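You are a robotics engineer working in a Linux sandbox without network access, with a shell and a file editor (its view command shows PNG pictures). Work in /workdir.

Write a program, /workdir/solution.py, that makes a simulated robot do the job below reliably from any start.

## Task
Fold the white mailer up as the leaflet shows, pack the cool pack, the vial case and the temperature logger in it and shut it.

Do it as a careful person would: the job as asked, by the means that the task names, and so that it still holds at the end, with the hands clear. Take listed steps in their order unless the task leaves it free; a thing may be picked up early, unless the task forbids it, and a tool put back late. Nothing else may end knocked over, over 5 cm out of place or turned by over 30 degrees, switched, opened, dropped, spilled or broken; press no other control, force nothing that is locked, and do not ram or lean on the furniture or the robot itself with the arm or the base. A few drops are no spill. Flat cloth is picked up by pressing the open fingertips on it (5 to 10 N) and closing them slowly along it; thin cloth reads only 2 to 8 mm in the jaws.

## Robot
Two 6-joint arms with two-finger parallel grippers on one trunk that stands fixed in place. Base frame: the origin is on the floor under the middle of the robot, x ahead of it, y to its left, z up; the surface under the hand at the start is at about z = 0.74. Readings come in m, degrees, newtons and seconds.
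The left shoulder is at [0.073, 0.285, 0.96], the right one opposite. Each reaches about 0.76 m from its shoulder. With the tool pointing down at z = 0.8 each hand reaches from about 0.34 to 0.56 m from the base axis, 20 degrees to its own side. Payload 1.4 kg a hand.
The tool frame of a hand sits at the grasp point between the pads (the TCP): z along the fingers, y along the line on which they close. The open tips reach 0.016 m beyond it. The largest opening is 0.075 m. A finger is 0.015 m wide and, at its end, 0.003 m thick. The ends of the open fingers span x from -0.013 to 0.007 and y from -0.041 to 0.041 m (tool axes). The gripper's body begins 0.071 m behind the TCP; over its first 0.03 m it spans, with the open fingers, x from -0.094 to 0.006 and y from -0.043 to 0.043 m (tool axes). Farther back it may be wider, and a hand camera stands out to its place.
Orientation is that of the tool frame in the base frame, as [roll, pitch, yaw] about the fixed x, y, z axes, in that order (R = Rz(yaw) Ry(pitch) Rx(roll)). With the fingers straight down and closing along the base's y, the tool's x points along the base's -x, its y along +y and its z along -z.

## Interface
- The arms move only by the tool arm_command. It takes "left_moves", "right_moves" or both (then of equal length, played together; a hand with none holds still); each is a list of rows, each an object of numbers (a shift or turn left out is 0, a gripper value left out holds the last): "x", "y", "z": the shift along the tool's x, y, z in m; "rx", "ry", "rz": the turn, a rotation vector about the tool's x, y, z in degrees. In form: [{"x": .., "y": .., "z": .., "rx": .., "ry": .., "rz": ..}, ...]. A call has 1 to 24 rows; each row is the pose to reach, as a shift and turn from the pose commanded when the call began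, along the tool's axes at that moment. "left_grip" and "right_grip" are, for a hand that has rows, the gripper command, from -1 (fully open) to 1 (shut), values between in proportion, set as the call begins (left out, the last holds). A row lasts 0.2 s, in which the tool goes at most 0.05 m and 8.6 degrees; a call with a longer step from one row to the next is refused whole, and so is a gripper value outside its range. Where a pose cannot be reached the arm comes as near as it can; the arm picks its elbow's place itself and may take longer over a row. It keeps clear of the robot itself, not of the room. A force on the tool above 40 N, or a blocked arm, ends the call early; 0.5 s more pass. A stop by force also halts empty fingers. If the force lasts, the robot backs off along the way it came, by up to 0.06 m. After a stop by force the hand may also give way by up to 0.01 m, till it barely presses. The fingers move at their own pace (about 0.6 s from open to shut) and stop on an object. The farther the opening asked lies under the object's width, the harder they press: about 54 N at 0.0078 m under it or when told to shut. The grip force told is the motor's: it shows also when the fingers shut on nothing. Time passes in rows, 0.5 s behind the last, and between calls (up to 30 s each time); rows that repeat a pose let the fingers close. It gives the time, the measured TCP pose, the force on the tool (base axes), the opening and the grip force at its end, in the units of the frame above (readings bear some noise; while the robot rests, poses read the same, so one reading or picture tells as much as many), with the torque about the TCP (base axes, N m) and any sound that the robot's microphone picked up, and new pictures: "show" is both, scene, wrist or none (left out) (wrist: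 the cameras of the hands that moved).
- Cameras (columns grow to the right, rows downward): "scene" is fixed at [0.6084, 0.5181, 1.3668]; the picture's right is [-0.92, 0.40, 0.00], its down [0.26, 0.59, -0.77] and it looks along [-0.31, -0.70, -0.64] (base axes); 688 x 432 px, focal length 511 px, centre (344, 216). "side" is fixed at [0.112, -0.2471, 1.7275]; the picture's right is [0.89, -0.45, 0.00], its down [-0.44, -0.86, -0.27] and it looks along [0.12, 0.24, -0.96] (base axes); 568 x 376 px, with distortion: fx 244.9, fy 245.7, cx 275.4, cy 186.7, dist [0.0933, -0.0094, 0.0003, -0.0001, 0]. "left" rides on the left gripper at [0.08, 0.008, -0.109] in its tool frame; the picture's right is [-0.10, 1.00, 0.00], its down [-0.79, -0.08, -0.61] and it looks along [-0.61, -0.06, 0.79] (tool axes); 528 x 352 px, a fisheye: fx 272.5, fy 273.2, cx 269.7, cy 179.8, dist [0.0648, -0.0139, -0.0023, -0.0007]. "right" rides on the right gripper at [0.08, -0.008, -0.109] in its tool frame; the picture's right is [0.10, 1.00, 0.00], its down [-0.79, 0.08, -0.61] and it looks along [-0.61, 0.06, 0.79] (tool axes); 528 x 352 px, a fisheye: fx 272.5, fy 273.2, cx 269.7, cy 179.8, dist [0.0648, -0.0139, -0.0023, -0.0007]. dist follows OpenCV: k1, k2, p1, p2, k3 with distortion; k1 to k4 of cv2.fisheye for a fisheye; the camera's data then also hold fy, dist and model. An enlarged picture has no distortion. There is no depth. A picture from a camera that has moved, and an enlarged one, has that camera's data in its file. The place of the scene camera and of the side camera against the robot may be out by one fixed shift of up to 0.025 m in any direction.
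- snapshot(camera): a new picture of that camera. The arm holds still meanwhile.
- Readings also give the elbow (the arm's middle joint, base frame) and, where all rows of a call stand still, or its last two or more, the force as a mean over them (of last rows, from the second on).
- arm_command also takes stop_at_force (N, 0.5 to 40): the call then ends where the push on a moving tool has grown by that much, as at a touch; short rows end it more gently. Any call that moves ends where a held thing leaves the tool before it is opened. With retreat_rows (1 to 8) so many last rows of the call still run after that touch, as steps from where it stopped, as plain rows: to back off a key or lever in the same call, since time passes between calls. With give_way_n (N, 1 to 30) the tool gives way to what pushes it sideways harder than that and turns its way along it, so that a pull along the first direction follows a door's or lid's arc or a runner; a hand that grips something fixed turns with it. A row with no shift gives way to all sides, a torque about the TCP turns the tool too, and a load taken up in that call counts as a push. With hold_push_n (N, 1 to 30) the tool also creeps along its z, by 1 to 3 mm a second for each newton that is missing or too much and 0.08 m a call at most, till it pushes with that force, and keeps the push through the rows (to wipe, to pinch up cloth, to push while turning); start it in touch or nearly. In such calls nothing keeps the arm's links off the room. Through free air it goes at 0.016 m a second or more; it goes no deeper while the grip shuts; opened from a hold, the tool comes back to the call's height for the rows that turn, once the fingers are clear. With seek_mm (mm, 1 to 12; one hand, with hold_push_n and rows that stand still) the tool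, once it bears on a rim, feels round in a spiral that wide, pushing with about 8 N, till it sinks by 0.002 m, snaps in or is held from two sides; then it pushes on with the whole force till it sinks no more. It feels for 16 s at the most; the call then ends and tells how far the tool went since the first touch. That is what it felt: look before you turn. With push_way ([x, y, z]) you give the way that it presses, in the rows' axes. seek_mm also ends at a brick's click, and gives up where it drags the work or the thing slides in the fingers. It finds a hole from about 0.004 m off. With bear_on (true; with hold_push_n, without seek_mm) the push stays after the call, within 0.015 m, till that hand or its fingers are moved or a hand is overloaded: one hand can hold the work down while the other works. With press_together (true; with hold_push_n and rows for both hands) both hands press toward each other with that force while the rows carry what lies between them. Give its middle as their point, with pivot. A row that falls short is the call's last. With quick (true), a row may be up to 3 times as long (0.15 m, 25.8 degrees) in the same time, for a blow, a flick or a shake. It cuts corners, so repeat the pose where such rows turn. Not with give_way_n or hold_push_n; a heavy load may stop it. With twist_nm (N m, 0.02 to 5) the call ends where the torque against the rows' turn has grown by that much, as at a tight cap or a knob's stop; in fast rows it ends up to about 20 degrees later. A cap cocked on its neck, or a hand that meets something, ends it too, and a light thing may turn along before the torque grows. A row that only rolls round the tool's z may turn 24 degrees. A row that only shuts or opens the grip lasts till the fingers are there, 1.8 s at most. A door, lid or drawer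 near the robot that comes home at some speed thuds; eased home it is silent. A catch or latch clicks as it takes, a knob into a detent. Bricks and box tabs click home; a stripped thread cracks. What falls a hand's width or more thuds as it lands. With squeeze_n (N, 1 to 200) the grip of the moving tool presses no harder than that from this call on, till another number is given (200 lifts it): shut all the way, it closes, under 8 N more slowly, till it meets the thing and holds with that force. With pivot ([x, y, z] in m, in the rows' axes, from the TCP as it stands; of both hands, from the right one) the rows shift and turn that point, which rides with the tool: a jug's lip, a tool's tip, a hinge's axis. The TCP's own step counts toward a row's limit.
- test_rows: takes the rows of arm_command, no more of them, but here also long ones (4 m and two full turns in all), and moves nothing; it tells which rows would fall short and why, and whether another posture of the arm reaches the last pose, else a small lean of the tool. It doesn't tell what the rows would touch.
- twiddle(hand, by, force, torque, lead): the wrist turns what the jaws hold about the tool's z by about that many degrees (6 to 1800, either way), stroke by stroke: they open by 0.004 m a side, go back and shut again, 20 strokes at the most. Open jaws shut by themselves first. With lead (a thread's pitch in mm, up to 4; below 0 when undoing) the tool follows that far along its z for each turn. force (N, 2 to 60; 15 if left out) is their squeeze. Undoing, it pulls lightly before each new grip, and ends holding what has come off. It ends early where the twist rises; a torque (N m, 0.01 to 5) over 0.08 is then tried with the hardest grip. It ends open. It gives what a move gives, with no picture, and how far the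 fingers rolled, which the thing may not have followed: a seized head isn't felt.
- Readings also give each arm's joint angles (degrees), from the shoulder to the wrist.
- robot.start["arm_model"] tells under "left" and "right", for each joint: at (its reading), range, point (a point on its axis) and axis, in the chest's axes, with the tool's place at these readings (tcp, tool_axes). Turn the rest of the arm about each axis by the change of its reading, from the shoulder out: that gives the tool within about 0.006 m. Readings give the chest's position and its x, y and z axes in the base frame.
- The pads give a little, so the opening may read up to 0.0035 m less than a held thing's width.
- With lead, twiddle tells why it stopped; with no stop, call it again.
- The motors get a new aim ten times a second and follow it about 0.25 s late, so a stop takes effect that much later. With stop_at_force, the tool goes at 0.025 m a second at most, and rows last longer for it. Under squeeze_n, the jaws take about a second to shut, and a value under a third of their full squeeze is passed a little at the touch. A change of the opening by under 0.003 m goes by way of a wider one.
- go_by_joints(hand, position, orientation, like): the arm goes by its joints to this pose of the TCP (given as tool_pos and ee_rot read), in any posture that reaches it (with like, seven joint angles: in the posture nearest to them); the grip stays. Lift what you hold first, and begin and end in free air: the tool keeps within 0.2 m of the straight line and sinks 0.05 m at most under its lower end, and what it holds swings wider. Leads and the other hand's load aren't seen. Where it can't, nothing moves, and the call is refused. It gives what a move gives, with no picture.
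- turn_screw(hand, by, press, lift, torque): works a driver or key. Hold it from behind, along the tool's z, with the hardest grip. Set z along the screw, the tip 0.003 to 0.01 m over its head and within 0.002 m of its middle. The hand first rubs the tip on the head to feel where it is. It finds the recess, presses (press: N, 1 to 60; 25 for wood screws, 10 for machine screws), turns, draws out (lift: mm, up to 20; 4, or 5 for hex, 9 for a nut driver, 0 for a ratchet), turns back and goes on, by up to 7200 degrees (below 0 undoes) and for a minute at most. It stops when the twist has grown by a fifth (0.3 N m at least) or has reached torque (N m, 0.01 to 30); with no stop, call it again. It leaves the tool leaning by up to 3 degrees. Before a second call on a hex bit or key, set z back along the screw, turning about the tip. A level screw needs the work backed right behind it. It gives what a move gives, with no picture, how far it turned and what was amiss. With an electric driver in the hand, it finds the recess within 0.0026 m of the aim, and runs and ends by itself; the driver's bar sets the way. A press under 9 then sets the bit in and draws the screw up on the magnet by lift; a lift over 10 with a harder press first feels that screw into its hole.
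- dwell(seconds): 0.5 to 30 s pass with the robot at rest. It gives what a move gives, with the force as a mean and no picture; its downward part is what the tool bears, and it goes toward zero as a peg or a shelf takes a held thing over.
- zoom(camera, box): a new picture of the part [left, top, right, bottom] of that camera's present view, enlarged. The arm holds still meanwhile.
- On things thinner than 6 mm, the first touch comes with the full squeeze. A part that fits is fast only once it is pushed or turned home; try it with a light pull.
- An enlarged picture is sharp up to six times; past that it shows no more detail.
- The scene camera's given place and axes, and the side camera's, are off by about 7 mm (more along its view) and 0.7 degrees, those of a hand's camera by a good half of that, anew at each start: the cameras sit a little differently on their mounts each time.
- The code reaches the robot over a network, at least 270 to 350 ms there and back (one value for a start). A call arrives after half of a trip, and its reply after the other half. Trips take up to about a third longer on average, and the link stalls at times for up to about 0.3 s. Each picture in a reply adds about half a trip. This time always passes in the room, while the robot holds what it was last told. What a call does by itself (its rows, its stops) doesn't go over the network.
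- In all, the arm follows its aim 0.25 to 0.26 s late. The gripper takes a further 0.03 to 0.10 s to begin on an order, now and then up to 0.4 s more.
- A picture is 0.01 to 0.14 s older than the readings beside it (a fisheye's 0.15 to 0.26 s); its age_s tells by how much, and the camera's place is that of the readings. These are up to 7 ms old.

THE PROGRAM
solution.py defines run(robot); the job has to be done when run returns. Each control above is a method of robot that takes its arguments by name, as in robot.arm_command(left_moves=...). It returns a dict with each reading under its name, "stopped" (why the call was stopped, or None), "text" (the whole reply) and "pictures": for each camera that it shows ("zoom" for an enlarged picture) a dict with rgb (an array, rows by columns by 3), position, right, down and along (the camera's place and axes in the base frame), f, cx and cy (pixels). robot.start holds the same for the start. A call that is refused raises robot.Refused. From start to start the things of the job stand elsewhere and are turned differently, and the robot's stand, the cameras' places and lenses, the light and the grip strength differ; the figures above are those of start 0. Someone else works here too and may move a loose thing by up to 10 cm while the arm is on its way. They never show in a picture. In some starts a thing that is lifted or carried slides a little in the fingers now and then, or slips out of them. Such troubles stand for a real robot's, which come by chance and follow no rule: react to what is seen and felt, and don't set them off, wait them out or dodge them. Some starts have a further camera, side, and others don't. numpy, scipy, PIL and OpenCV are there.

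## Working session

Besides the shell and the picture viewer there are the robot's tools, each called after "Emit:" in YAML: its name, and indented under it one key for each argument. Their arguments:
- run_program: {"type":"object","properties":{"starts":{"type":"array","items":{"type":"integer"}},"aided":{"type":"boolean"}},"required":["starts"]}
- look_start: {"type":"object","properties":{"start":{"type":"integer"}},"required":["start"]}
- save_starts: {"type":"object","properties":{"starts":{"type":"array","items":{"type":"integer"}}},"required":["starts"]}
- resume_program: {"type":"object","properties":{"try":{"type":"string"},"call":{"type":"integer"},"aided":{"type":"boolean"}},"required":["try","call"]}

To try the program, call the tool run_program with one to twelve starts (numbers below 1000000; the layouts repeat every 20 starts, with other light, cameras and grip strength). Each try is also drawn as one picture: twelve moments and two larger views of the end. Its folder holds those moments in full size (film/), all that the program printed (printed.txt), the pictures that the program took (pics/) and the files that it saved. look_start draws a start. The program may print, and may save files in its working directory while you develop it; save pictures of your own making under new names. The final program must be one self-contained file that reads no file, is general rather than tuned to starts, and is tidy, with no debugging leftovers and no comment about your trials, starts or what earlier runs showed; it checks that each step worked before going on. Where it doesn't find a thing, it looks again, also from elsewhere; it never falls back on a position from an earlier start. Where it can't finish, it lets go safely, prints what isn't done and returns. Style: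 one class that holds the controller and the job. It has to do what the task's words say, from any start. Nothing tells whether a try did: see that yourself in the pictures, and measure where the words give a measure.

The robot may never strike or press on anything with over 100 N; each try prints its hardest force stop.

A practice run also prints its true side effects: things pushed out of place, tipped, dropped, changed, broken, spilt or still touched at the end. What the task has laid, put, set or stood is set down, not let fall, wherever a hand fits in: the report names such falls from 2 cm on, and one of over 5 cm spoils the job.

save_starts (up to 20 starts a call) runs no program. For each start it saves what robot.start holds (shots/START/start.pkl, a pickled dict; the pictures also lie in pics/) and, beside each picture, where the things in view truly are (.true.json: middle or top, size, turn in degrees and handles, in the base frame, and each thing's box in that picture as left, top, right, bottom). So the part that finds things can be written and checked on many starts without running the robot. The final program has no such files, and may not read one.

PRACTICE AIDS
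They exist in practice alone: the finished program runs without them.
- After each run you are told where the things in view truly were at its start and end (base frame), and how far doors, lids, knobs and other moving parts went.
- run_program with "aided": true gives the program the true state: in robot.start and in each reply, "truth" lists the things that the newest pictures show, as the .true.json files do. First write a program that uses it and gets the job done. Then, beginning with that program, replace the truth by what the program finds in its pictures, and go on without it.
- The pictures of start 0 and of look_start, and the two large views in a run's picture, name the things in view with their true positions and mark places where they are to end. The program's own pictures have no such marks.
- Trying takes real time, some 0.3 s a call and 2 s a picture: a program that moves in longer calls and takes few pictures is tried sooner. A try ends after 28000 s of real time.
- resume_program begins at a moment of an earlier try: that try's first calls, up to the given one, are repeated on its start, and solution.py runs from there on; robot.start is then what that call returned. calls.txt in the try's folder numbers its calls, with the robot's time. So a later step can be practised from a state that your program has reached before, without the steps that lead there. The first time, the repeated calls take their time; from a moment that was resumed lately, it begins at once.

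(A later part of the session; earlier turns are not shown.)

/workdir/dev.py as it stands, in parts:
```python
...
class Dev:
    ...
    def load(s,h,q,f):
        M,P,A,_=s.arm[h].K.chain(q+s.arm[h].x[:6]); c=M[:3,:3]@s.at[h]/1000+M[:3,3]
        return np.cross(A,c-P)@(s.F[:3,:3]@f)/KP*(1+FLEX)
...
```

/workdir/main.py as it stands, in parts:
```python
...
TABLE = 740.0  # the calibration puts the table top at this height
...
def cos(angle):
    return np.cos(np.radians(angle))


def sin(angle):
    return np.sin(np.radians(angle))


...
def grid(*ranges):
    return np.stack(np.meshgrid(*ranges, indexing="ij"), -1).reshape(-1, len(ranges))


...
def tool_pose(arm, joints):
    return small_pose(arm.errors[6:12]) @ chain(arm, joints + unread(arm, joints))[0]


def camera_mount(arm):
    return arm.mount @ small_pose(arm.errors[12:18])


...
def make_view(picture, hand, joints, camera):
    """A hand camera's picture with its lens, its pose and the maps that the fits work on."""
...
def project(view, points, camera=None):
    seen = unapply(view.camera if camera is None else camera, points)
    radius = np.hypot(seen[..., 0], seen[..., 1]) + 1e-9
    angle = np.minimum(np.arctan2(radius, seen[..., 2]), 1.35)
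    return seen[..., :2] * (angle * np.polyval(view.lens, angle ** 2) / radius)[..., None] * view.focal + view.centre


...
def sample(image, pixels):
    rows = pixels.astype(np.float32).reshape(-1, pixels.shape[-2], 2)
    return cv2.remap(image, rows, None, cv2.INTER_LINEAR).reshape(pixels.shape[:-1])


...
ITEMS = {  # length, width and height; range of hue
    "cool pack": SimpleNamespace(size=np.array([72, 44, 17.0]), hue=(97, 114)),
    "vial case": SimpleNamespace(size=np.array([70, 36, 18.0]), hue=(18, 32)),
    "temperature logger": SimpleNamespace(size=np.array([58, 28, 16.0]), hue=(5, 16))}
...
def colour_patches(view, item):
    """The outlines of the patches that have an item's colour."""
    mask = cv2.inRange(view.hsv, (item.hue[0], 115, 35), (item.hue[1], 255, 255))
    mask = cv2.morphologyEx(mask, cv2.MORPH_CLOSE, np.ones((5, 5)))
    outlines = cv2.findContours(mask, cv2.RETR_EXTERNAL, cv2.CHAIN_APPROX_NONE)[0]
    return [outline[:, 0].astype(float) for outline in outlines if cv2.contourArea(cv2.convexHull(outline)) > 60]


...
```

Emit:
run_program:
  starts: [0,8,15,6,14,4]
  aided: true

```text
start 0: the program ran to its end; ended at 14 s after 6 calls; force stops 0; side effects: none; picture: runs/050_start0/film.png
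truly, at the start (base frame, m): white mailer middle [0.287, -0.175, 0.741], turned -57.0 degrees; cool pack middle [0.294, 0.214, 0.748], turned -73.0 degrees; white mailer inside top [0.29, -0.173, 0.743], turned -57.0 degrees; vial case middle [0.481, -0.347, 0.749], turned -109.0 degrees; temperature logger middle [0.321, -0.45, 0.748], turned -161.0 degrees; white mailer left back ear middle [0.291, -0.037, 0.741], turned to 0.0 degrees (shut 90.0, open 0.0); white mailer left lid wing middle [0.364, 0.0, 0.741], turned to 0.0 degrees (shut 90.0, open 0.0); white mailer left wall top middle [0.201, -0.044, 0.741], turned to -0.0 degrees (shut 90.0, open 0.0); white mailer left outer wall middle [0.219, -0.072, 0.741], turned to -0.0 degrees (shut 90.0, open 0.0); white mailer left inner wall middle [0.184, -0.018, 0.741], turned to -0.0 degrees (shut 90.0, open 0.0); white mailer back wall middle [0.354, -0.13, 0.741], turned to -0.0 degrees (shut 90.0, open 0.0); white mailer right inner wall middle [0.39, -0.332, 0.741], turned to -0.0 degrees (shut 90.0, open 0.0); white mailer right front ear middle [0.282, -0.313, 0.741], turned to -0.0 degrees (shut 90.0, open 0.0); white mailer right wall top middle [0.372, -0.305, 0.741], turned to -0.0 degrees (shut 90.0, open 0.0); white mailer lid middle [0.421, -0.087, 0.741], turned to -0.0 degrees (shut 90.0, open 0.0); white mailer left front ear middle [0.158, -0.124, 0.741], turned to -0.0 degrees (shut 90.0, open 0.0)
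truly, at the end (base frame, m): white mailer middle [0.287, -0.175, 0.741], turned -57.0 degrees; cool pack middle [0.294, 0.214, 0.748], turned -73.0 degrees; white mailer inside top [0.29, -0.173, 0.743], turned -57.0 degrees; vial case middle [0.481, -0.347, 0.749], turned -109.0 degrees; temperature logger middle [0.321, -0.45, 0.748], turned -161.0 degrees; white mailer back wall middle [0.354, -0.13, 0.741], turned to -0.0 degrees (shut 90.0, open 0.0); white mailer right back ear middle [0.415, -0.225, 0.741], turned to 0.0 degrees (shut 90.0, open 0.0); white mailer lid middle [0.421, -0.087, 0.741], turned to -0.0 degrees (shut 90.0, open 0.0); white mailer right outer wall middle [0.354, -0.278, 0.741], turned to -0.0 degrees (shut 90.0, open 0.0); white mailer right lid wing middle [0.478, -0.173, 0.741], turned to 0.0 degrees (shut 90.0, open 0.0); white mailer left back ear middle [0.291, -0.037, 0.741], turned to 0.0 degrees (shut 90.0, open 0.0); white mailer front wall middle [0.219, -0.219, 0.741], turned to 0.0 degrees (shut 90.0, open 0.0); white mailer right wall top middle [0.372, -0.305, 0.741], turned to -0.0 degrees (shut 90.0, open 0.0); white mailer left lid wing middle [0.364, 0.0, 0.741], turned to 0.0 degrees (shut 90.0, open 0.0); white mailer left outer wall middle [0.219, -0.072, 0.741], turned to -0.0 degrees (shut 90.0, open 0.0); white mailer right front ear middle [0.282, -0.313, 0.741], turned to -0.0 degrees (shut 90.0, open 0.0)
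truly, parts that move: white mailer left back ear turns from 90 (shut) to 0 (open) degrees: 0 at the start, 0 to 0 on the way, 0 at the end; white mailer left lid wing turns from 90 (shut) to 0 (open) degrees: 0 at the start, 0 to 0 on the way, 0 at the end; white mailer left wall top turns from 90 (shut) to 0 (open) degrees: -0 at the start, -0 to -0 on the way, -0 at the end; white mailer left outer wall turns from 90 (shut) to 0 (open) degrees: -0 at the start, -0 to -0 on the way, -0 at the end; white mailer left inner wall turns from 90 (shut) to 0 (open) degrees: -0 at the start, -0 to -0 on the way, -0 at the end; white mailer back wall turns from 90 (shut) to 0 (open) degrees: -0 at the start, -0 to -0 on the way, -0 at the end; white mailer right inner wall turns from 90 (shut) to 0 (open) degrees: -0 at the start, -0 to -0 on the way, -0 at the end; white mailer right front ear turns from 90 (shut) to 0 (open) degrees: -0 at the start, -0 to -0 on the way, -0 at the end

start 8: the program ran to its end; ended at 14 s after 6 calls; force stops 0; side effects: none; picture: runs/050_start8/film.png
truly, at the start (base frame, m): white mailer middle [0.47, -0.135, 0.741], turned -84.0 degrees; cool pack middle [0.577, 0.156, 0.748], turned -59.0 degrees; white mailer inside top [0.474, -0.135, 0.743], turned -84.0 degrees; vial case middle [0.673, -0.313, 0.749], turned 69.0 degrees; temperature logger middle [0.668, -0.401, 0.748], turned -25.0 degrees; white mailer right front ear middle [0.403, -0.256, 0.741], turned to -0.0 degrees (shut 90.0, open 0.0); white mailer right wall top middle [0.487, -0.29, 0.741], turned to -0.0 degrees (shut 90.0, open 0.0); white mailer right outer wall middle [0.484, -0.257, 0.741], turned to -0.0 degrees (shut 90.0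, open 0.0); white mailer left front ear middle [0.379, -0.032, 0.741], turned to -0.0 degrees (shut 90.0, open 0.0); white mailer right inner wall middle [0.491, -0.322, 0.741], turned to -0.0 degrees (shut 90.0, open 0.0); white mailer front wall middle [0.39, -0.144, 0.741], turned to 0.0 degrees (shut 90.0, open 0.0); white mailer left inner wall middle [0.449, 0.051, 0.741], turned to -0.0 degrees (shut 90.0, open 0.0); white mailer left wall top middle [0.453, 0.02, 0.741], turned to -0.0 degrees (shut 90.0, open 0.0); white mailer left outer wall middle [0.457, -0.013, 0.741], turned to -0.0 degrees (shut 90.0, open 0.0); white mailer right back ear middle [0.562, -0.238, 0.741], turned to 0.0 degrees (shut 90.0, open 0.0); white mailer back wall middle [0.551, -0.126, 0.741], turned to -0.0 degrees (shut 90.0, open 0.0)
truly, at the end (base frame, m): white mailer middle [0.47, -0.135, 0.741], turned -84.0 degrees; cool pack middle [0.577, 0.156, 0.748], turned -59.0 degrees; white mailer inside top [0.474, -0.135, 0.743], turned -84.0 degrees; vial case middle [0.673, -0.313, 0.749], turned 69.0 degrees; temperature logger middle [0.668, -0.401, 0.748], turned -25.0 degrees; white mailer front wall middle [0.39, -0.144, 0.741], turned to 0.0 degrees (shut 90.0, open 0.0); white mailer right front ear middle [0.403, -0.256, 0.741], turned to -0.0 degrees (shut 90.0, open 0.0); white mailer left front ear middle [0.379, -0.032, 0.741], turned to -0.0 degrees (shut 90.0, open 0.0); white mailer left inner wall middle [0.449, 0.051, 0.741], turned to -0.0 degrees (shut 90.0, open 0.0); white mailer right outer wall middle [0.484, -0.257, 0.741], turned to -0.0 degrees (shut 90.0, open 0.0); white mailer left wall top middle [0.453, 0.02, 0.741], turned to -0.0 degrees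 (shut 90.0, open 0.0); white mailer left outer wall middle [0.457, -0.013, 0.741], turned to -0.0 degrees (shut 90.0, open 0.0); white mailer back wall middle [0.551, -0.126, 0.741], turned to -0.0 degrees (shut 90.0, open 0.0); white mailer right inner wall middle [0.491, -0.322, 0.741], turned to -0.0 degrees (shut 90.0, open 0.0); white mailer right back ear middle [0.562, -0.238, 0.741], turned to 0.0 degrees (shut 90.0, open 0.0); white mailer left back ear middle [0.537, -0.015, 0.741], turned to 0.0 degrees (shut 90.0, open 0.0)
truly, parts that move: white mailer right front ear turns from 90 (shut) to 0 (open) degrees: -0 at the start, -0 to -0 on the way, -0 at the end; white mailer right wall top turns from 90 (shut) to 0 (open) degrees: -0 at the start, -0 to -0 on the way, -0 at the end; white mailer right outer wall turns from 90 (shut) to 0 (open) degrees: -0 at the start, -0 to -0 on the way, -0 at the end; white mailer left front ear turns from 90 (shut) to 0 (open) degrees: -0 at the start, -0 to -0 on the way, -0 at the end; white mailer right inner wall turns from 90 (shut) to 0 (open) degrees: -0 at the start, -0 to -0 on the way, -0 at the end; white mailer front wall turns from 90 (shut) to 0 (open) degrees: 0 at the start, 0 to 0 on the way, 0 at the end; white mailer left inner wall turns from 90 (shut) to 0 (open) degrees: -0 at the start, -0 to -0 on the way, -0 at the end; white mailer left wall top turns from 90 (shut) to 0 (open) degrees: -0 at the start, -0 to -0 on the way, -0 at the end

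start 15: the program ran to its end; ended at 15 s after 6 calls; force stops 0; side effects: none; picture: runs/050_start15/film.png
truly, at the start (base frame, m): white mailer middle [0.471, 0.053, 0.741], turned -63.0 degrees; cool pack middle [0.456, 0.352, 0.748], turned 37.0 degrees; white mailer inside top [0.474, 0.055, 0.743], turned -63.0 degrees; vial case middle [0.47, -0.372, 0.749], turned -80.0 degrees; temperature logger middle [0.498, -0.268, 0.748], turned 9.0 degrees; white mailer left front ear middle [0.349, 0.118, 0.741], turned to -0.0 degrees (shut 90.0, open 0.0); white mailer left outer wall middle [0.415, 0.163, 0.741], turned to -0.0 degrees (shut 90.0, open 0.0); white mailer left wall top middle [0.4, 0.192, 0.741], turned to -0.0 degrees (shut 90.0, open 0.0); white mailer left inner wall middle [0.386, 0.221, 0.741], turned to -0.0 degrees (shut 90.0, open 0.0); white mailer front wall middle [0.399, 0.017, 0.741], turned to 0.0 degrees (shut 90.0, open 0.0); white mailer left back ear middle [0.491, 0.19, 0.741], turned to 0.0 degrees (shut 90.0, open 0.0); white mailer back wall middle [0.543, 0.09, 0.741], turned to -0.0 degrees (shut 90.0, open 0.0); white mailer right front ear middle [0.45, -0.083, 0.741], turned to -0.0 degrees (shut 90.0, open 0.0); white mailer left lid wing middle [0.567, 0.218, 0.741], turned to 0.0 degrees (shut 90.0, open 0.0); white mailer right outer wall middle [0.526, -0.056, 0.741], turned to -0.0 degrees (shut 90.0, open 0.0); white mailer lid middle [0.614, 0.126, 0.741], turned to -0.0 degrees (shut 90.0, open 0.0)
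truly, at the end (base frame, m): white mailer middle [0.471, 0.053, 0.741], turned -63.0 degrees; cool pack middle [0.456, 0.352, 0.748], turned 37.0 degrees; white mailer inside top [0.474, 0.055, 0.743], turned -63.0 degrees; vial case middle [0.47, -0.372, 0.749], turned -80.0 degrees; temperature logger middle [0.498, -0.268, 0.748], turned 9.0 degrees; white mailer left front ear middle [0.349, 0.118, 0.741], turned to -0.0 degrees (shut 90.0, open 0.0); white mailer left wall top middle [0.4, 0.192, 0.741], turned to -0.0 degrees (shut 90.0, open 0.0); white mailer left outer wall middle [0.415, 0.163, 0.741], turned to -0.0 degrees (shut 90.0, open 0.0); white mailer left inner wall middle [0.386, 0.221, 0.741], turned to -0.0 degrees (shut 90.0, open 0.0); white mailer right front ear middle [0.45, -0.083, 0.741], turned to -0.0 degrees (shut 90.0, open 0.0); white mailer left back ear middle [0.491, 0.19, 0.741], turned to 0.0 degrees (shut 90.0, open 0.0); white mailer front wall middle [0.399, 0.017, 0.741], turned to 0.0 degrees (shut 90.0, open 0.0); white mailer right outer wall middle [0.526, -0.056, 0.741], turned to -0.0 degrees (shut 90.0, open 0.0); white mailer right wall top middle [0.541, -0.086, 0.741], turned to -0.0 degrees (shut 90.0, open 0.0); white mailer back wall middle [0.543, 0.09, 0.741], turned to -0.0 degrees (shut 90.0, open 0.0); white mailer right inner wall middle [0.555, -0.114, 0.741], turned to -0.0 degrees (shut 90.0, open 0.0)
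truly, parts that move: white mailer left front ear turns from 90 (shut) to 0 (open) degrees: -0 at the start, -0 to -0 on the way, -0 at the end; white mailer left outer wall turns from 90 (shut) to 0 (open) degrees: -0 at the start, -0 to -0 on the way, -0 at the end; white mailer left wall top turns from 90 (shut) to 0 (open) degrees: -0 at the start, -0 to -0 on the way, -0 at the end; white mailer left inner wall turns from 90 (shut) to 0 (open) degrees: -0 at the start, -0 to -0 on the way, -0 at the end; white mailer front wall turns from 90 (shut) to 0 (open) degrees: 0 at the start, 0 to 0 on the way, 0 at the end; white mailer left back ear turns from 90 (shut) to 0 (open) degrees: 0 at the start, 0 to 0 on the way, 0 at the end; white mailer back wall turns from 90 (shut) to 0 (open) degrees: -0 at the start, -0 to -0 on the way, -0 at the end; white mailer right front ear turns from 90 (shut) to 0 (open) degrees: -0 at the start, -0 to -0 on the way, -0 at the end

start 6: the program ran to its end; ended at 14 s after 6 calls; force stops 0; side effects: none; picture: runs/050_start6/film.png
truly, at the start (base frame, m): white mailer middle [0.377, 0.053, 0.741], turned -105.0 degrees; cool pack middle [0.417, 0.419, 0.748], turned -11.0 degrees; white mailer inside top [0.381, 0.052, 0.743], turned -105.0 degrees; vial case middle [0.556, -0.183, 0.749], turned -130.0 degrees; temperature logger middle [0.43, -0.269, 0.748], turned -24.0 degrees; white mailer right wall top middle [0.337, -0.098, 0.741], turned to -0.0 degrees (shut 90.0, open 0.0); white mailer right inner wall middle [0.329, -0.129, 0.741], turned to -0.0 degrees (shut 90.0, open 0.0); white mailer right outer wall middle [0.346, -0.066, 0.741], turned to -0.0 degrees (shut 90.0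, open 0.0); white mailer right front ear middle [0.271, -0.036, 0.741], turned to -0.0 degrees (shut 90.0, open 0.0); white mailer right back ear middle [0.425, -0.077, 0.741], turned to 0.0 degrees (shut 90.0, open 0.0); white mailer front wall middle [0.299, 0.073, 0.741], turned to 0.0 degrees (shut 90.0, open 0.0); white mailer left front ear middle [0.329, 0.182, 0.741], turned to -0.0 degrees (shut 90.0, open 0.0); white mailer right lid wing middle [0.506, -0.089, 0.741], turned to 0.0 degrees (shut 90.0, open 0.0); white mailer back wall middle [0.456, 0.032, 0.741], turned to -0.0 degrees (shut 90.0, open 0.0); white mailer left outer wall middle [0.409, 0.171, 0.741], turned to -0.0 degrees (shut 90.0, open 0.0); white mailer left wall top middle [0.417, 0.203, 0.741], turned to -0.0 degrees (shut 90.0, open 0.0)
truly, at the end (base frame, m): white mailer middle [0.377, 0.053, 0.741], turned -105.0 degrees; cool pack middle [0.417, 0.419, 0.748], turned -11.0 degrees; white mailer inside top [0.381, 0.052, 0.743], turned -105.0 degrees; vial case middle [0.556, -0.183, 0.749], turned -130.0 degrees; temperature logger middle [0.43, -0.269, 0.748], turned -24.0 degrees; white mailer right inner wall middle [0.329, -0.129, 0.741], turned to -0.0 degrees (shut 90.0, open 0.0); white mailer left front ear middle [0.329, 0.182, 0.741], turned to -0.0 degrees (shut 90.0, open 0.0); white mailer left outer wall middle [0.409, 0.171, 0.741], turned to -0.0 degrees (shut 90.0, open 0.0); white mailer right wall top middle [0.337, -0.098, 0.741], turned to -0.0 degrees (shut 90.0, open 0.0); white mailer left wall top middle [0.417, 0.203, 0.741], turned to -0.0 degrees (shut 90.0, open 0.0); white mailer right outer wall middle [0.346, -0.066, 0.741], turned to -0.0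 degrees (shut 90.0, open 0.0); white mailer front wall middle [0.299, 0.073, 0.741], turned to 0.0 degrees (shut 90.0, open 0.0); white mailer left inner wall middle [0.426, 0.234, 0.741], turned to -0.0 degrees (shut 90.0, open 0.0); white mailer right back ear middle [0.425, -0.077, 0.741], turned to 0.0 degrees (shut 90.0, open 0.0); white mailer left back ear middle [0.483, 0.141, 0.741], turned to 0.0 degrees (shut 90.0, open 0.0); white mailer right front ear middle [0.271, -0.036, 0.741], turned to -0.0 degrees (shut 90.0, open 0.0)
truly, parts that move: white mailer right wall top turns from 90 (shut) to 0 (open) degrees: -0 at the start, -0 to -0 on the way, -0 at the end; white mailer right inner wall turns from 90 (shut) to 0 (open) degrees: -0 at the start, -0 to -0 on the way, -0 at the end; white mailer right outer wall turns from 90 (shut) to 0 (open) degrees: -0 at the start, -0 to -0 on the way, -0 at the end; white mailer right front ear turns from 90 (shut) to 0 (open) degrees: -0 at the start, -0 to -0 on the way, -0 at the end; white mailer right back ear turns from 90 (shut) to 0 (open) degrees: 0 at the start, 0 to 0 on the way, 0 at the end; white mailer front wall turns from 90 (shut) to 0 (open) degrees: 0 at the start, 0 to 0 on the way, 0 at the end; white mailer left front ear turns from 90 (shut) to 0 (open) degrees: -0 at the start, -0 to -0 on the way, -0 at the end; white mailer right lid wing turns from 90 (shut) to 0 (open) degrees: 0 at the start, 0 to 0 on the way, 0 at the end

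start 14: the program ran to its end; ended at 15 s after 6 calls; force stops 0; side effects: none; picture: runs/050_start14/film.png
truly, at the start (base frame, m): white mailer middle [0.247, -0.056, 0.741], turned -89.0 degrees; cool pack middle [0.204, 0.368, 0.748], turned 169.0 degrees; white mailer inside top [0.251, -0.056, 0.743], turned -89.0 degrees; vial case middle [0.354, -0.277, 0.749], turned 117.0 degrees; temperature logger middle [0.349, -0.394, 0.748], turned 57.0 degrees; white mailer right back ear middle [0.328, -0.167, 0.741], turned to 0.0 degrees (shut 90.0, open 0.0); white mailer right inner wall middle [0.25, -0.244, 0.741], turned to -0.0 degrees (shut 90.0, open 0.0); white mailer right wall top middle [0.25, -0.212, 0.741], turned to -0.0 degrees (shut 90.0, open 0.0); white mailer right outer wall middle [0.249, -0.179, 0.741], turned to -0.0 degrees (shut 90.0, open 0.0); white mailer right lid wing middle [0.409, -0.156, 0.741], turned to 0.0 degrees (shut 90.0, open 0.0); white mailer left outer wall middle [0.244, 0.067, 0.741], turned to -0.0 degrees (shut 90.0, open 0.0); white mailer left back ear middle [0.324, 0.058, 0.741], turned to 0.0 degrees (shut 90.0, open 0.0); white mailer left wall top middle [0.243, 0.1, 0.741], turned to -0.0 degrees (shut 90.0, open 0.0); white mailer back wall middle [0.328, -0.054, 0.741], turned to -0.0 degrees (shut 90.0, open 0.0); white mailer left inner wall middle [0.243, 0.132, 0.741], turned to -0.0 degrees (shut 90.0, open 0.0); white mailer left front ear middle [0.165, 0.055, 0.741], turned to -0.0 degrees (shut 90.0, open 0.0)
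truly, at the end (base frame, m): white mailer middle [0.247, -0.056, 0.741], turned -89.0 degrees; cool pack middle [0.204, 0.368, 0.748], turned 169.0 degrees; white mailer inside top [0.251, -0.056, 0.743], turned -89.0 degrees; vial case middle [0.354, -0.277, 0.749], turned 117.0 degrees; temperature logger middle [0.349, -0.394, 0.748], turned 57.0 degrees; white mailer right back ear middle [0.328, -0.167, 0.741], turned to 0.0 degrees (shut 90.0, open 0.0); white mailer right lid wing middle [0.409, -0.156, 0.741], turned to 0.0 degrees (shut 90.0, open 0.0); white mailer right outer wall middle [0.249, -0.179, 0.741], turned to -0.0 degrees (shut 90.0, open 0.0); white mailer right wall top middle [0.25, -0.212, 0.741], turned to -0.0 degrees (shut 90.0, open 0.0); white mailer left back ear middle [0.324, 0.058, 0.741], turned to 0.0 degrees (shut 90.0, open 0.0); white mailer back wall middle [0.328, -0.054, 0.741], turned to -0.0 degrees (shut 90.0, open 0.0); white mailer left inner wall middle [0.243, 0.132, 0.741], turned to -0.0 degrees (shut 90.0, open 0.0); white mailer right inner wall middle [0.25, -0.244, 0.741], turned to -0.0 degrees (shut 90.0, open 0.0); white mailer left lid wing middle [0.405, 0.051, 0.741], turned to 0.0 degrees (shut 90.0, open 0.0); white mailer lid middle [0.407, -0.053, 0.741], turned to -0.0 degrees (shut 90.0, open 0.0); white mailer left wall top middle [0.243, 0.1, 0.741], turned to -0.0 degrees (shut 90.0, open 0.0)
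truly, parts that move: white mailer right back ear turns from 90 (shut) to 0 (open) degrees: 0 at the start, 0 to 0 on the way, 0 at the end; white mailer right inner wall turns from 90 (shut) to 0 (open) degrees: -0 at the start, -0 to -0 on the way, -0 at the end; white mailer right wall top turns from 90 (shut) to 0 (open) degrees: -0 at the start, -0 to -0 on the way, -0 at the end; white mailer right outer wall turns from 90 (shut) to 0 (open) degrees: -0 at the start, -0 to -0 on the way, -0 at the end; white mailer right lid wing turns from 90 (shut) to 0 (open) degrees: 0 at the start, 0 to 0 on the way, 0 at the end; white mailer left outer wall turns from 90 (shut) to 0 (open) degrees: -0 at the start, -0 to -0 on the way, -0 at the end; white mailer left back ear turns from 90 (shut) to 0 (open) degrees: 0 at the start, 0 to 0 on the way, 0 at the end; white mailer left wall top turns from 90 (shut) to 0 (open) degrees: -0 at the start, -0 to -0 on the way, -0 at the end

start 4: the program ran to its end; ended at 15 s after 6 calls; force stops 0; side effects: none; picture: runs/050_start4/film.png
truly, at the start (base frame, m): white mailer middle [0.292, 0.051, 0.741], turned -78.0 degrees; cool pack middle [0.415, 0.298, 0.748], turned 109.0 degrees; white mailer inside top [0.296, 0.052, 0.743], turned -78.0 degrees; vial case middle [0.453, -0.26, 0.749], turned -10.0 degrees; temperature logger middle [0.519, -0.137, 0.748], turned -74.0 degrees; white mailer left back ear middle [0.345, 0.178, 0.741], turned to 0.0 degrees (shut 90.0, open 0.0); white mailer left lid wing middle [0.426, 0.187, 0.741], turned to 0.0 degrees (shut 90.0, open 0.0); white mailer back wall middle [0.371, 0.069, 0.741], turned to -0.0 degrees (shut 90.0, open 0.0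); white mailer left outer wall middle [0.265, 0.171, 0.741], turned to -0.0 degrees (shut 90.0, open 0.0); white mailer lid middle [0.448, 0.085, 0.741], turned to -0.0 degrees (shut 90.0, open 0.0); white mailer left wall top middle [0.258, 0.204, 0.741], turned to -0.0 degrees (shut 90.0, open 0.0); white mailer left inner wall middle [0.252, 0.235, 0.741], turned to -0.0 degrees (shut 90.0, open 0.0); white mailer tuck flap middle [0.522, 0.102, 0.741], turned to -0.0 degrees (shut 90.0, open 0.0); white mailer left front ear middle [0.19, 0.144, 0.741], turned to -0.0 degrees (shut 90.0, open 0.0); white mailer front wall middle [0.213, 0.034, 0.741], turned to 0.0 degrees (shut 90.0, open 0.0); white mailer right back ear middle [0.393, -0.042, 0.741], turned to 0.0 degrees (shut 90.0, open 0.0)
truly, at the end (base frame, m): white mailer middle [0.292, 0.051, 0.741], turned -78.0 degrees; cool pack middle [0.415, 0.298, 0.748], turned 109.0 degrees; white mailer inside top [0.296, 0.052, 0.743], turned -78.0 degrees; vial case middle [0.453, -0.26, 0.749], turned -10.0 degrees; temperature logger middle [0.519, -0.137, 0.748], turned -74.0 degrees; white mailer right inner wall middle [0.332, -0.132, 0.741], turned to -0.0 degrees (shut 90.0, open 0.0); white mailer left back ear middle [0.345, 0.178, 0.741], turned to 0.0 degrees (shut 90.0, open 0.0); white mailer right wall top middle [0.325, -0.101, 0.741], turned to -0.0 degrees (shut 90.0, open 0.0); white mailer left lid wing middle [0.426, 0.187, 0.741], turned to 0.0 degrees (shut 90.0, open 0.0); white mailer left outer wall middle [0.265, 0.171, 0.741], turned to -0.0 degrees (shut 90.0, open 0.0); white mailer back wall middle [0.371, 0.069, 0.741], turned to -0.0 degrees (shut 90.0, open 0.0); white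 mailer right outer wall middle [0.318, -0.069, 0.741], turned to -0.0 degrees (shut 90.0, open 0.0); white mailer left wall top middle [0.258, 0.204, 0.741], turned to -0.0 degrees (shut 90.0, open 0.0); white mailer right back ear middle [0.393, -0.042, 0.741], turned to 0.0 degrees (shut 90.0, open 0.0); white mailer lid middle [0.448, 0.085, 0.741], turned to -0.0 degrees (shut 90.0, open 0.0); white mailer left inner wall middle [0.252, 0.235, 0.741], turned to -0.0 degrees (shut 90.0, open 0.0)
truly, parts that move: white mailer left back ear turns from 90 (shut) to 0 (open) degrees: 0 at the start, 0 to 0 on the way, 0 at the end; white mailer left lid wing turns from 90 (shut) to 0 (open) degrees: 0 at the start, 0 to 0 on the way, 0 at the end; white mailer back wall turns from 90 (shut) to 0 (open) degrees: -0 at the start, -0 to -0 on the way, -0 at the end; white mailer left outer wall turns from 90 (shut) to 0 (open) degrees: -0 at the start, -0 to -0 on the way, -0 at the end; white mailer lid turns from 90 (shut) to 0 (open) degrees: -0 at the start, -0 to -0 on the way, -0 at the end; white mailer left wall top turns from 90 (shut) to 0 (open) degrees: -0 at the start, -0 to -0 on the way, -0 at the end; white mailer left inner wall turns from 90 (shut) to 0 (open) degrees: -0 at the start, -0 to -0 on the way, -0 at the end; white mailer tuck flap turns from 90 (shut) to 0 (open) degrees: -0 at the start, -0 to -0 on the way, -0 at the end
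```

```bash
cd /workdir; for d in $(ls -d runs/* | sort -V | tail -6); do echo $d; grep -v sight $d/log.txt | cut -c1-230; done
```

```text
runs/050_start0
3 tour:697 l [302.9 162.4 251.8] e[12.9 -7.6 -8.2] w75 r [304.7 165.4 254.8] e[14.7 -4.6 -5.2] w75 |  
4 tour:697 l [381.1 198.8 240.6] e[ 1.1 -1.2  0.6] w75 r [382.  197.6 241.3] e[ 2.  -2.4  1.3] w75 |  
5 tour:697 l [402.2 330.  220. ] e[ 2.2  0.  -0. ] w75 r [396.1 331.5 223.7] e[-3.9  1.5  3.7] w75 |  
6 tour:697 l [351.2 150.8 222.2] e[1.2 0.8 2.2] w75 r [349.4 152.6 220.5] e[-0.6  2.6  0.5] w75 |  
coarse [ 268.5 -187.    33. ] true [ 286.6 -175.    33.3]
  left [-0.1 -0.1  0.1  0.9  1.1 -1.3] [1.1 0.5 0.1] [ 0.1  0.1 -0. ] [ 0.5  1.5 -5.2] [-0.3  0.2  0.1] 0.13 rms [0.9 0.9 1.5 0.3] tips [0.1 0.  0.2 0.1]
  right [ 0.3 -0.5 -0.3 -2.1 -0.  -0.4] [-1.1 -0.5  0.1] [-0.  -0.2  0. ] [0.9 3.4 0.2] [-0.4  0.1  0. ] -0.01 rms [2.  2.3 1.3 0.4] tips [ 0.1  0.  14.   4.3]
place [ 290.4 -175.5   33.7] true [ 286.6 -175.    33.3] 9.4s
  item cool pack [293.7 213.5  18.1] err [-1.2 -0.   0.7]
  item vial case [ 486.9 -346.5  161.5] err [ 0.7 -0.5  0.1]
  item temperature logger [ 329.  -450.8  108.6] err [ 2.  -0.6 -0.9]
near 165.0 far 555.0
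== 6 end t=13.8 real=42
runs/050_start4
3 tour:697 l [304.1 166.8 252.5] e[14.1 -3.2 -7.5] w75 r [304.5 166.3 256.9] e[14.5 -3.7 -3.1] w75 |  
4 tour:697 l [379.2 197.9 241.7] e[-0.8 -2.1  1.7] w75 r [379.7 199.1 240.7] e[-0.3 -0.9  0.7] w75 |  
5 tour:697 l [399.4 329.5 220.1] e[-0.6 -0.5  0.1] w75 r [399.9 330.8 218.7] e[-0.1  0.8 -1.3] w75 |  
6 tour:697 l [350.3 152.3 219. ] e[ 0.3  2.3 -1. ] w75 r [351.2 153.3 219.9] e[ 1.2  3.3 -0.1] w75 |  
coarse [302.5  53.    9. ] true [291.7  51.   12.1]
  left [ 0.3 -0.1 -0.  -2.9  1.   0.6] [-1.4  0.  -1.1] [ 0.1 -0.7 -0. ] [ 0.2 -3.5  2.9] [ 0.2  0.2 -0.4] 0.09 rms [1.1 0.6 0.8 0.5] tips [13.   5.2  0.1  0.1]
  right [-0.2 -0.2  0.1  1.1  0.3 -4. ] [ 1.4 -0.   0.4] [ 0.1 -0.   0. ] [ 1.7  3.7 -2. ] [-0.3  0.   0.2] 0.22 rms [1.2 1.3 1.  0.3] tips [0.1 0.1 0.2 0.1]
place [288.8  48.9  12. ] true [291.7  51.   12.1] 10.0s
  item cool pack [412.2 293.1  17.8] err [-0.6 -2.4 -1. ]
  item vial case [ 450.7 -265.7   80.1] err [ 1.4 -3.2  0.2]
  item temperature logger [ 517.1 -143.7   14.5] err [ 1.5 -4.  -1.3]
near 170.0 far 600.0
== 6 end t=14.2 real=38
runs/050_start6
3 tour:697 l [303.4 163.6 257.2] e[13.4 -6.4 -2.8] w75 r [303.1 164.2 253.7] e[13.1 -5.8 -6.3] w75 |  
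4 tour:697 l [379.9 198.1 240. ] e[-0.1 -1.9  0. ] w75 r [378.9 198.3 239.5] e[-1.1 -1.7 -0.5] w75 |  
5 tour:697 l [399.9 331.5 218.8] e[-0.1  1.5 -1.2] w75 r [400.  329.6 219.3] e[ 0.  -0.4 -0.7] w75 |  
6 tour:697 l [350.6 151.5 220.4] e[0.6 1.5 0.4] w75 r [350.6 151.5 220.6] e[0.6 1.5 0.6] w75 |  
coarse [377.5  47.  -13. ] true [377.2  52.7 -14.9]
  left [ 0.4 -0.3  0.1  0.   2.5 -1.3] [-1.2  0.7 -0.9] [-0.3 -0.6 -0. ] [-4.5 -3.6 -6.7] [-0.2 -0.3 -0.1] 0.08 rms [1.2 1.3 0.6 0.3] tips [10.2  2.2  1.7 11.4]
  right [-0.1 -0.   0.3  1.  -1.8 -0. ] [ 1.2 -0.7 -1.1] [-0.1 -0.3  0. ] [ 0.1  4.3 15.1] [-0.2  0.3 -0.6] 0.16 rms [0.9 1.5 0.7 0.3] tips [0.1 0.1 0.2 0.1]
place [365.5  61.5 -14.6] true [377.2  52.7 -14.9] 3.1s
  item cool pack [404.1 429.8  80.4] err [0.6 1.8 1.1]
  item vial case [ 547.6 -175.7  -38.8] err [ 2.2 -2.4  0.9]
  item temperature logger [ 420.5 -263.8   67.6] err [ 0.7 -3.9  1.3]
near 245.0 far 695.0
== 6 end t=13.4 real=31
runs/050_start8
3 tour:697 l [305.3 163.9 250. ] e[ 15.3  -6.1 -10. ] w75 r [304.1 164.5 256.4] e[14.1 -5.5 -3.6] w75 |  
4 tour:697 l [380.2 198.  238.2] e[ 0.2 -2.  -1.8] w75 r [379.5 198.9 241.6] e[-0.5 -1.1  1.6] w75 |  
5 tour:697 l [401.6 332.  220.1] e[1.6 2.  0.1] w75 r [399.  333.4 219.8] e[-1.   3.4 -0.2] w75 |  
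6 tour:697 l [350.7 150.4 220. ] e[0.7 0.4 0. ] w75 r [349.9 151.9 219.3] e[-0.1  1.9 -0.7] w75 |  
coarse [ 453. -133.    6.] true [ 470.  -135.2    6.1]
  left [-0.  -0.6  0.1 -0.4 -1.2  2.6] [-0.2  1.2 -0.9] [-0.2 -0.3  0. ] [ 3.3  2.4 -4.8] [-0.2  0.2  0.1] 0.07 rms [1.7 3.4 1.5 0.6] tips [0.2 0.1 0.  0. ]
  right [-0.1 -0.1  0.  -0.1  0.4  1.4] [ 0.2 -1.2  0. ] [-0.1 -0.5 -0. ] [ 0.2  3.5 10.9] [-0.1  0.6 -0.3] 0.07 rms [1.4 1.5 0.2 0.3] tips [0.3 0.1 0.1 0. ]
place [ 462.3 -136.5    6. ] true [ 470.  -135.2    6.1] 8.8s
  item cool pack [570.5 156.6  28.7] err [ 0.6  2.  -2.1]
  item vial case [ 664.1 -325.3  -30.2] err [ -0.8 -10.6  -9.1]
  item temperature logger [ 658.1 -405.3   62.2] err [-1.6 -2.7 -2.7]
near 300.0 far 750.0
== 6 end t=13.4 real=41
runs/050_start14
3 tour:697 l [303.6 163.5 255.4] e[13.6 -6.5 -4.6] w75 r [306.7 163.3 255.7] e[16.7 -6.7 -4.3] w75 |  
4 tour:697 l [379.5 198.5 240.3] e[-0.5 -1.5  0.3] w75 r [379.6 198.5 239.8] e[-0.4 -1.5 -0.2] w75 |  
5 tour:697 l [399.8 330.9 220.9] e[-0.2  0.9  0.9] w75 r [399.8 330.8 220.7] e[-0.2  0.8  0.7] w75 |  
6 tour:697 l [350.7 151.6 220.2] e[0.7 1.6 0.2] w75 r [351.  151.2 220.3] e[1.  1.2 0.3] w75 |  
coarse [255.  -48.5   1. ] true [246.8 -55.9   1.3]
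  left [ 0.2 -0.4  0.3  1.6 -1.3 -0. ] [-0.3  0.4 -0.9] [-0.2 -0.3 -0. ] [-1.7 -0.9 -1.3] [-0.2  0.3 -0.2] 0.14 rms [3.4 4.2 1.2 0.9] tips [0.  0.1 0.1 0.1]
  right [ 0.1 -0.2  0.3  2.9  2.4  3.7] [ 0.3 -0.4  0.1] [ 0.1 -0.3  0. ] [ 5.2  1.9 -9.7] [ 0.2  0.3 -0.1] 0.21 rms [1.3 1.1 3.9 0.7] tips [ 7.8  5.3 19.4  6.9]
place [230.8 -58.1   0.7] true [246.8 -55.9   1.3] 3.5s
  item cool pack None err None
  item vial case [ 335.3 -280.    27. ] err [-0.5  0.3  0.6]
  item temperature logger [ 329.5 -396.2  -31.3] err [-0.1  1.   2.3]
near 140.0 far 540.0
== 6 end t=14.0 real=31
runs/050_start15
3 tour:697 l [304.  163.2 254.7] e[14.  -6.8 -5.3] w75 r [302.5 163.7 257.1] e[12.5 -6.3 -2.9] w75 |  
4 tour:697 l [379.4 197.5 239.4] e[-0.6 -2.5 -0.6] w75 r [378.9 197.8 240.7] e[-1.1 -2.2  0.7] w75 |  
5 tour:697 l [400.5 330.6 218.9] e[ 0.5  0.6 -1.1] w75 r [398.8 329.7 219.9] e[-1.2 -0.3 -0.1] w75 |  
6 tour:697 l [350.8 150.9 219.6] e[ 0.8  0.9 -0.4] w75 r [350.  151.2 219.9] e[ 0.   1.2 -0.1] w75 |  
coarse [466.   57.5  26. ] true [471.   53.4  26.8]
  left [-0.4 -0.3  0.2  2.4 -2.4  0.9] [ 1.3  0.6 -0.8] [-0.2 -0.3  0.1] [-1.4  0.9  2.8] [ 0.2 -0.  -0.1] 0.11 rms [0.8 0.7 1.1 0.3] tips [0.  0.  0.1 0.1]
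  right [ 0.1 -0.2  0.3  0.3  0.9  0.3] [-1.3 -0.6 -0.9] [-0.  -0.6 -0.1] [-0.2  0.6  3.7] [-0.2  0.2  0.2] 0.12 rms [0.9 1.7 0.8 0.2] tips [0.  0.1 0.1 0.1]
place [457.1  51.8  26.6] true [471.   53.4  26.8] 9.5s
  item cool pack [443.7 353.5 127.2] err [0.6 3.1 0.4]
  item vial case [ 455.5 -376.1   10.6] err [ 0.8 -2.5  0.8]
  item temperature logger [ 483.6 -272.    98.4] err [ 0.6 -2.3 -0.4]
near 290.0 far 735.0
== 6 end t=14.3 real=44
```

```bash
cd /workdir; cat > s1.py <<'EOF'
import pickle,sys,numpy as np,cv2
from main import *
S=pickle.load(open(f'runs/{sys.argv[1]}/shots.pkl','rb'))[int(sys.argv[2]):int(sys.argv[3])]
I=[]
for s in S:
    v=make_view(s['picture'],s['hand'],s['joints'],s['camera']); im=s['picture']['rgb'][:,:,::-1].copy()
    for n,it in ITEMS.items():
        for o in colour_patches(v,it): cv2.polylines(im,[o.astype(np.int32)],True,(255,0,255),1)
    cv2.putText(im,f"{s['n']} {s['hand']}",(5,340),0,0.6,(0,255,255),1)
    I.append(im)
k=2 if len(I)<=4 else 3
while len(I)%k: I.append(0*I[0])
cv2.imwrite('v/a.jpg',np.vstack([np.hstack(I[i:i+k]) for i in range(0,len(I),k)]))
EOF
python3 s1.py 050_start14 0 8
```

```text
(no output)
```

View /workdir/v/a.jpg

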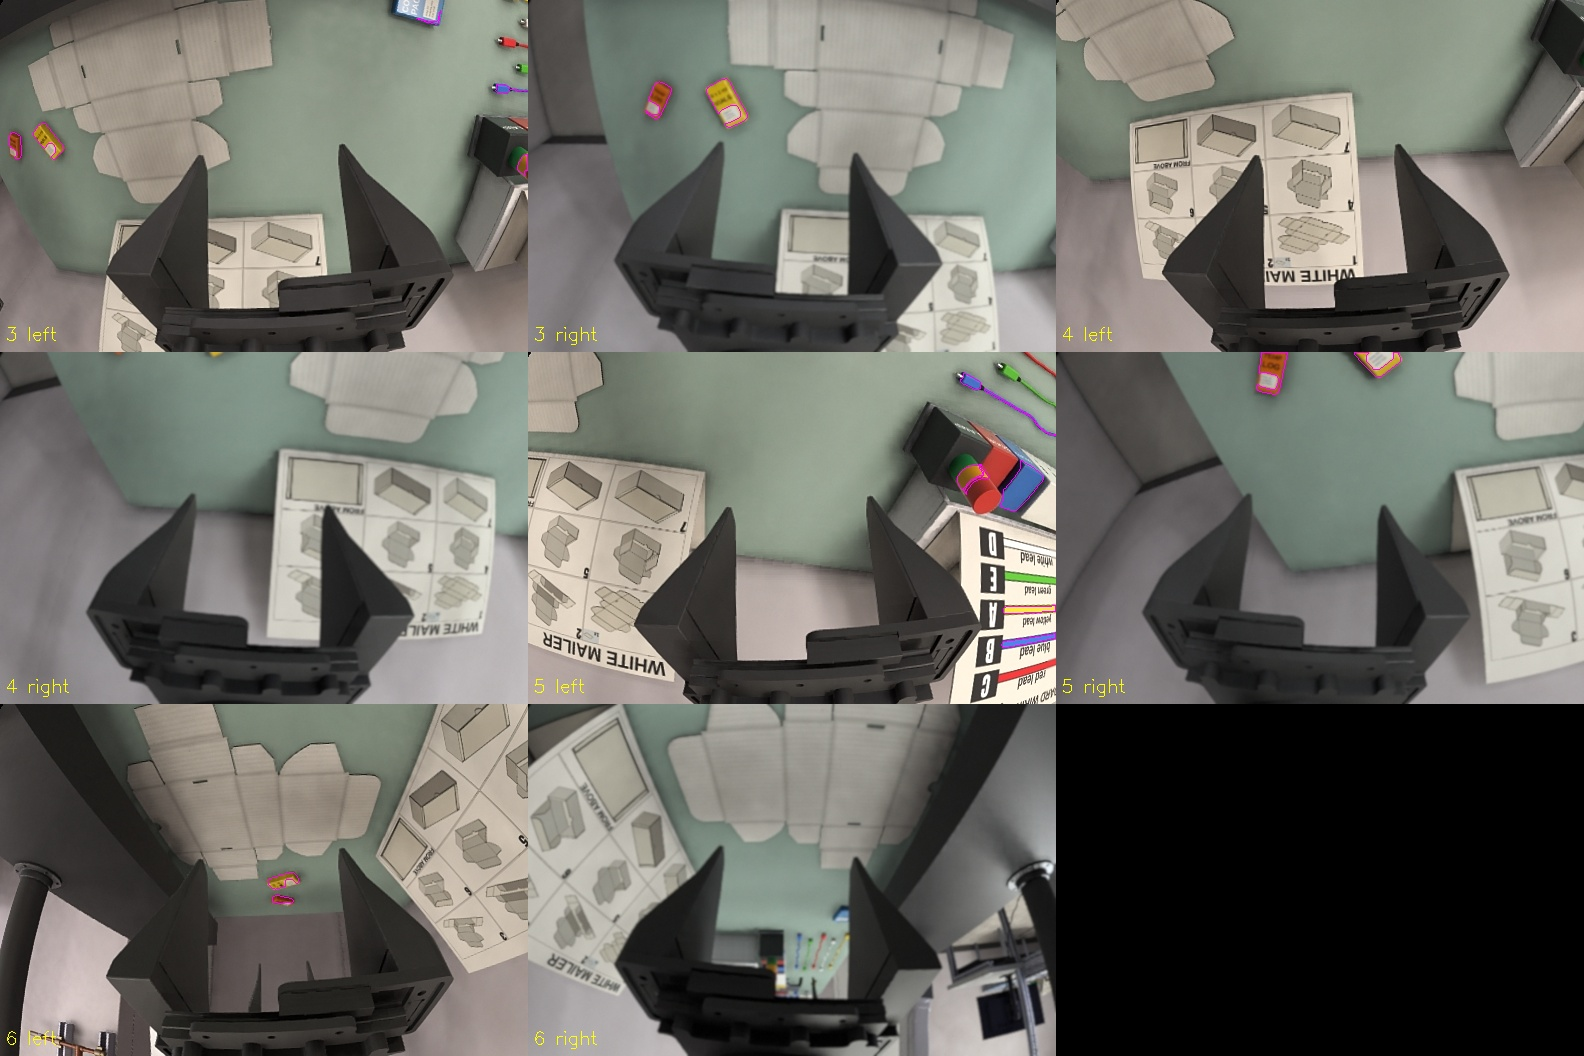

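```bash
cd /workdir; cat > s2.py <<'EOF'
import pickle,sys,numpy as np,cv2
from main import *
for run in ('050_start14','050_start0','050_start4'):
    S=pickle.load(open(f'runs/{run}/shots.pkl','rb')); st=pickle.load(open(f'runs/{run}/state.pkl','rb'))[6]; A=st['arms']
    Vs=[make_view(s['picture'],s['hand'],s['joints'],tool_pose(A[s['hand']],s['joints'])@camera_mount(A[s['hand']])) for s in S]
    best=[]
    for far in np.arange(st['far']-15,st['far']+16,5):
      for lean in range(10,45,2):
        g=grid(np.arange(10,150,3.),np.arange(-150,50,3.)).reshape(47,-1,2)
        P=np.stack([far+g[...,0]*sin(lean),g[...,1],TABLE+g[...,0]*cos(lean)],-1)
        I=[cv2.GaussianBlur(sample(v.red,project(v,P)),(0,0),1.2) for v in Vs]; I=[i-cv2.GaussianBlur(i,(0,0),4) for i in I]; M=[cv2.erode(sample(v.usable,project(v,P)),np.ones((7,7)))>0.9 for v in Vs]
        c=sum((I[a]*I[b]*M[a]*M[b]).sum() for a in range(8) for b in range(a))/sum((M[a]*M[b]).sum() for a in range(8) for b in range(a))
        best.append((round(float(c),2),far,lean))
    print(run,st['far'],sorted(best)[-3:]); _,far,lean=max(best)
    g=grid(np.arange(400,-20,-1.5),np.arange(400,-400,-1.5)).reshape(280,-1,2); P=np.stack([far+g[...,0]*sin(lean),g[...,1],TABLE+g[...,0]*cos(lean)],-1)
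    if run=='050_start14': cv2.imwrite('v/a.jpg',np.hstack([sample(v.red,project(v,P)) for v in Vs[2:4]]))
EOF
python3 s2.py
```

```text
050_start14 540.0 [(93.09, np.float64(540.0), 24), (93.12, np.float64(540.0), 26), (93.57, np.float64(535.0), 28)]
050_start0 555.0 [(102.02, np.float64(540.0), 36), (106.55, np.float64(540.0), 32), (106.77, np.float64(540.0), 34)]
050_start4 600.0 [(92.3, np.float64(585.0), 36), (93.32, np.float64(600.0), 26), (93.7, np.float64(585.0), 34)][ WARN:0@1.609] global loadsave.cpp:1063 imwrite_ Unsupported depth image for selected encoder is fallbacked to CV_8U.
```

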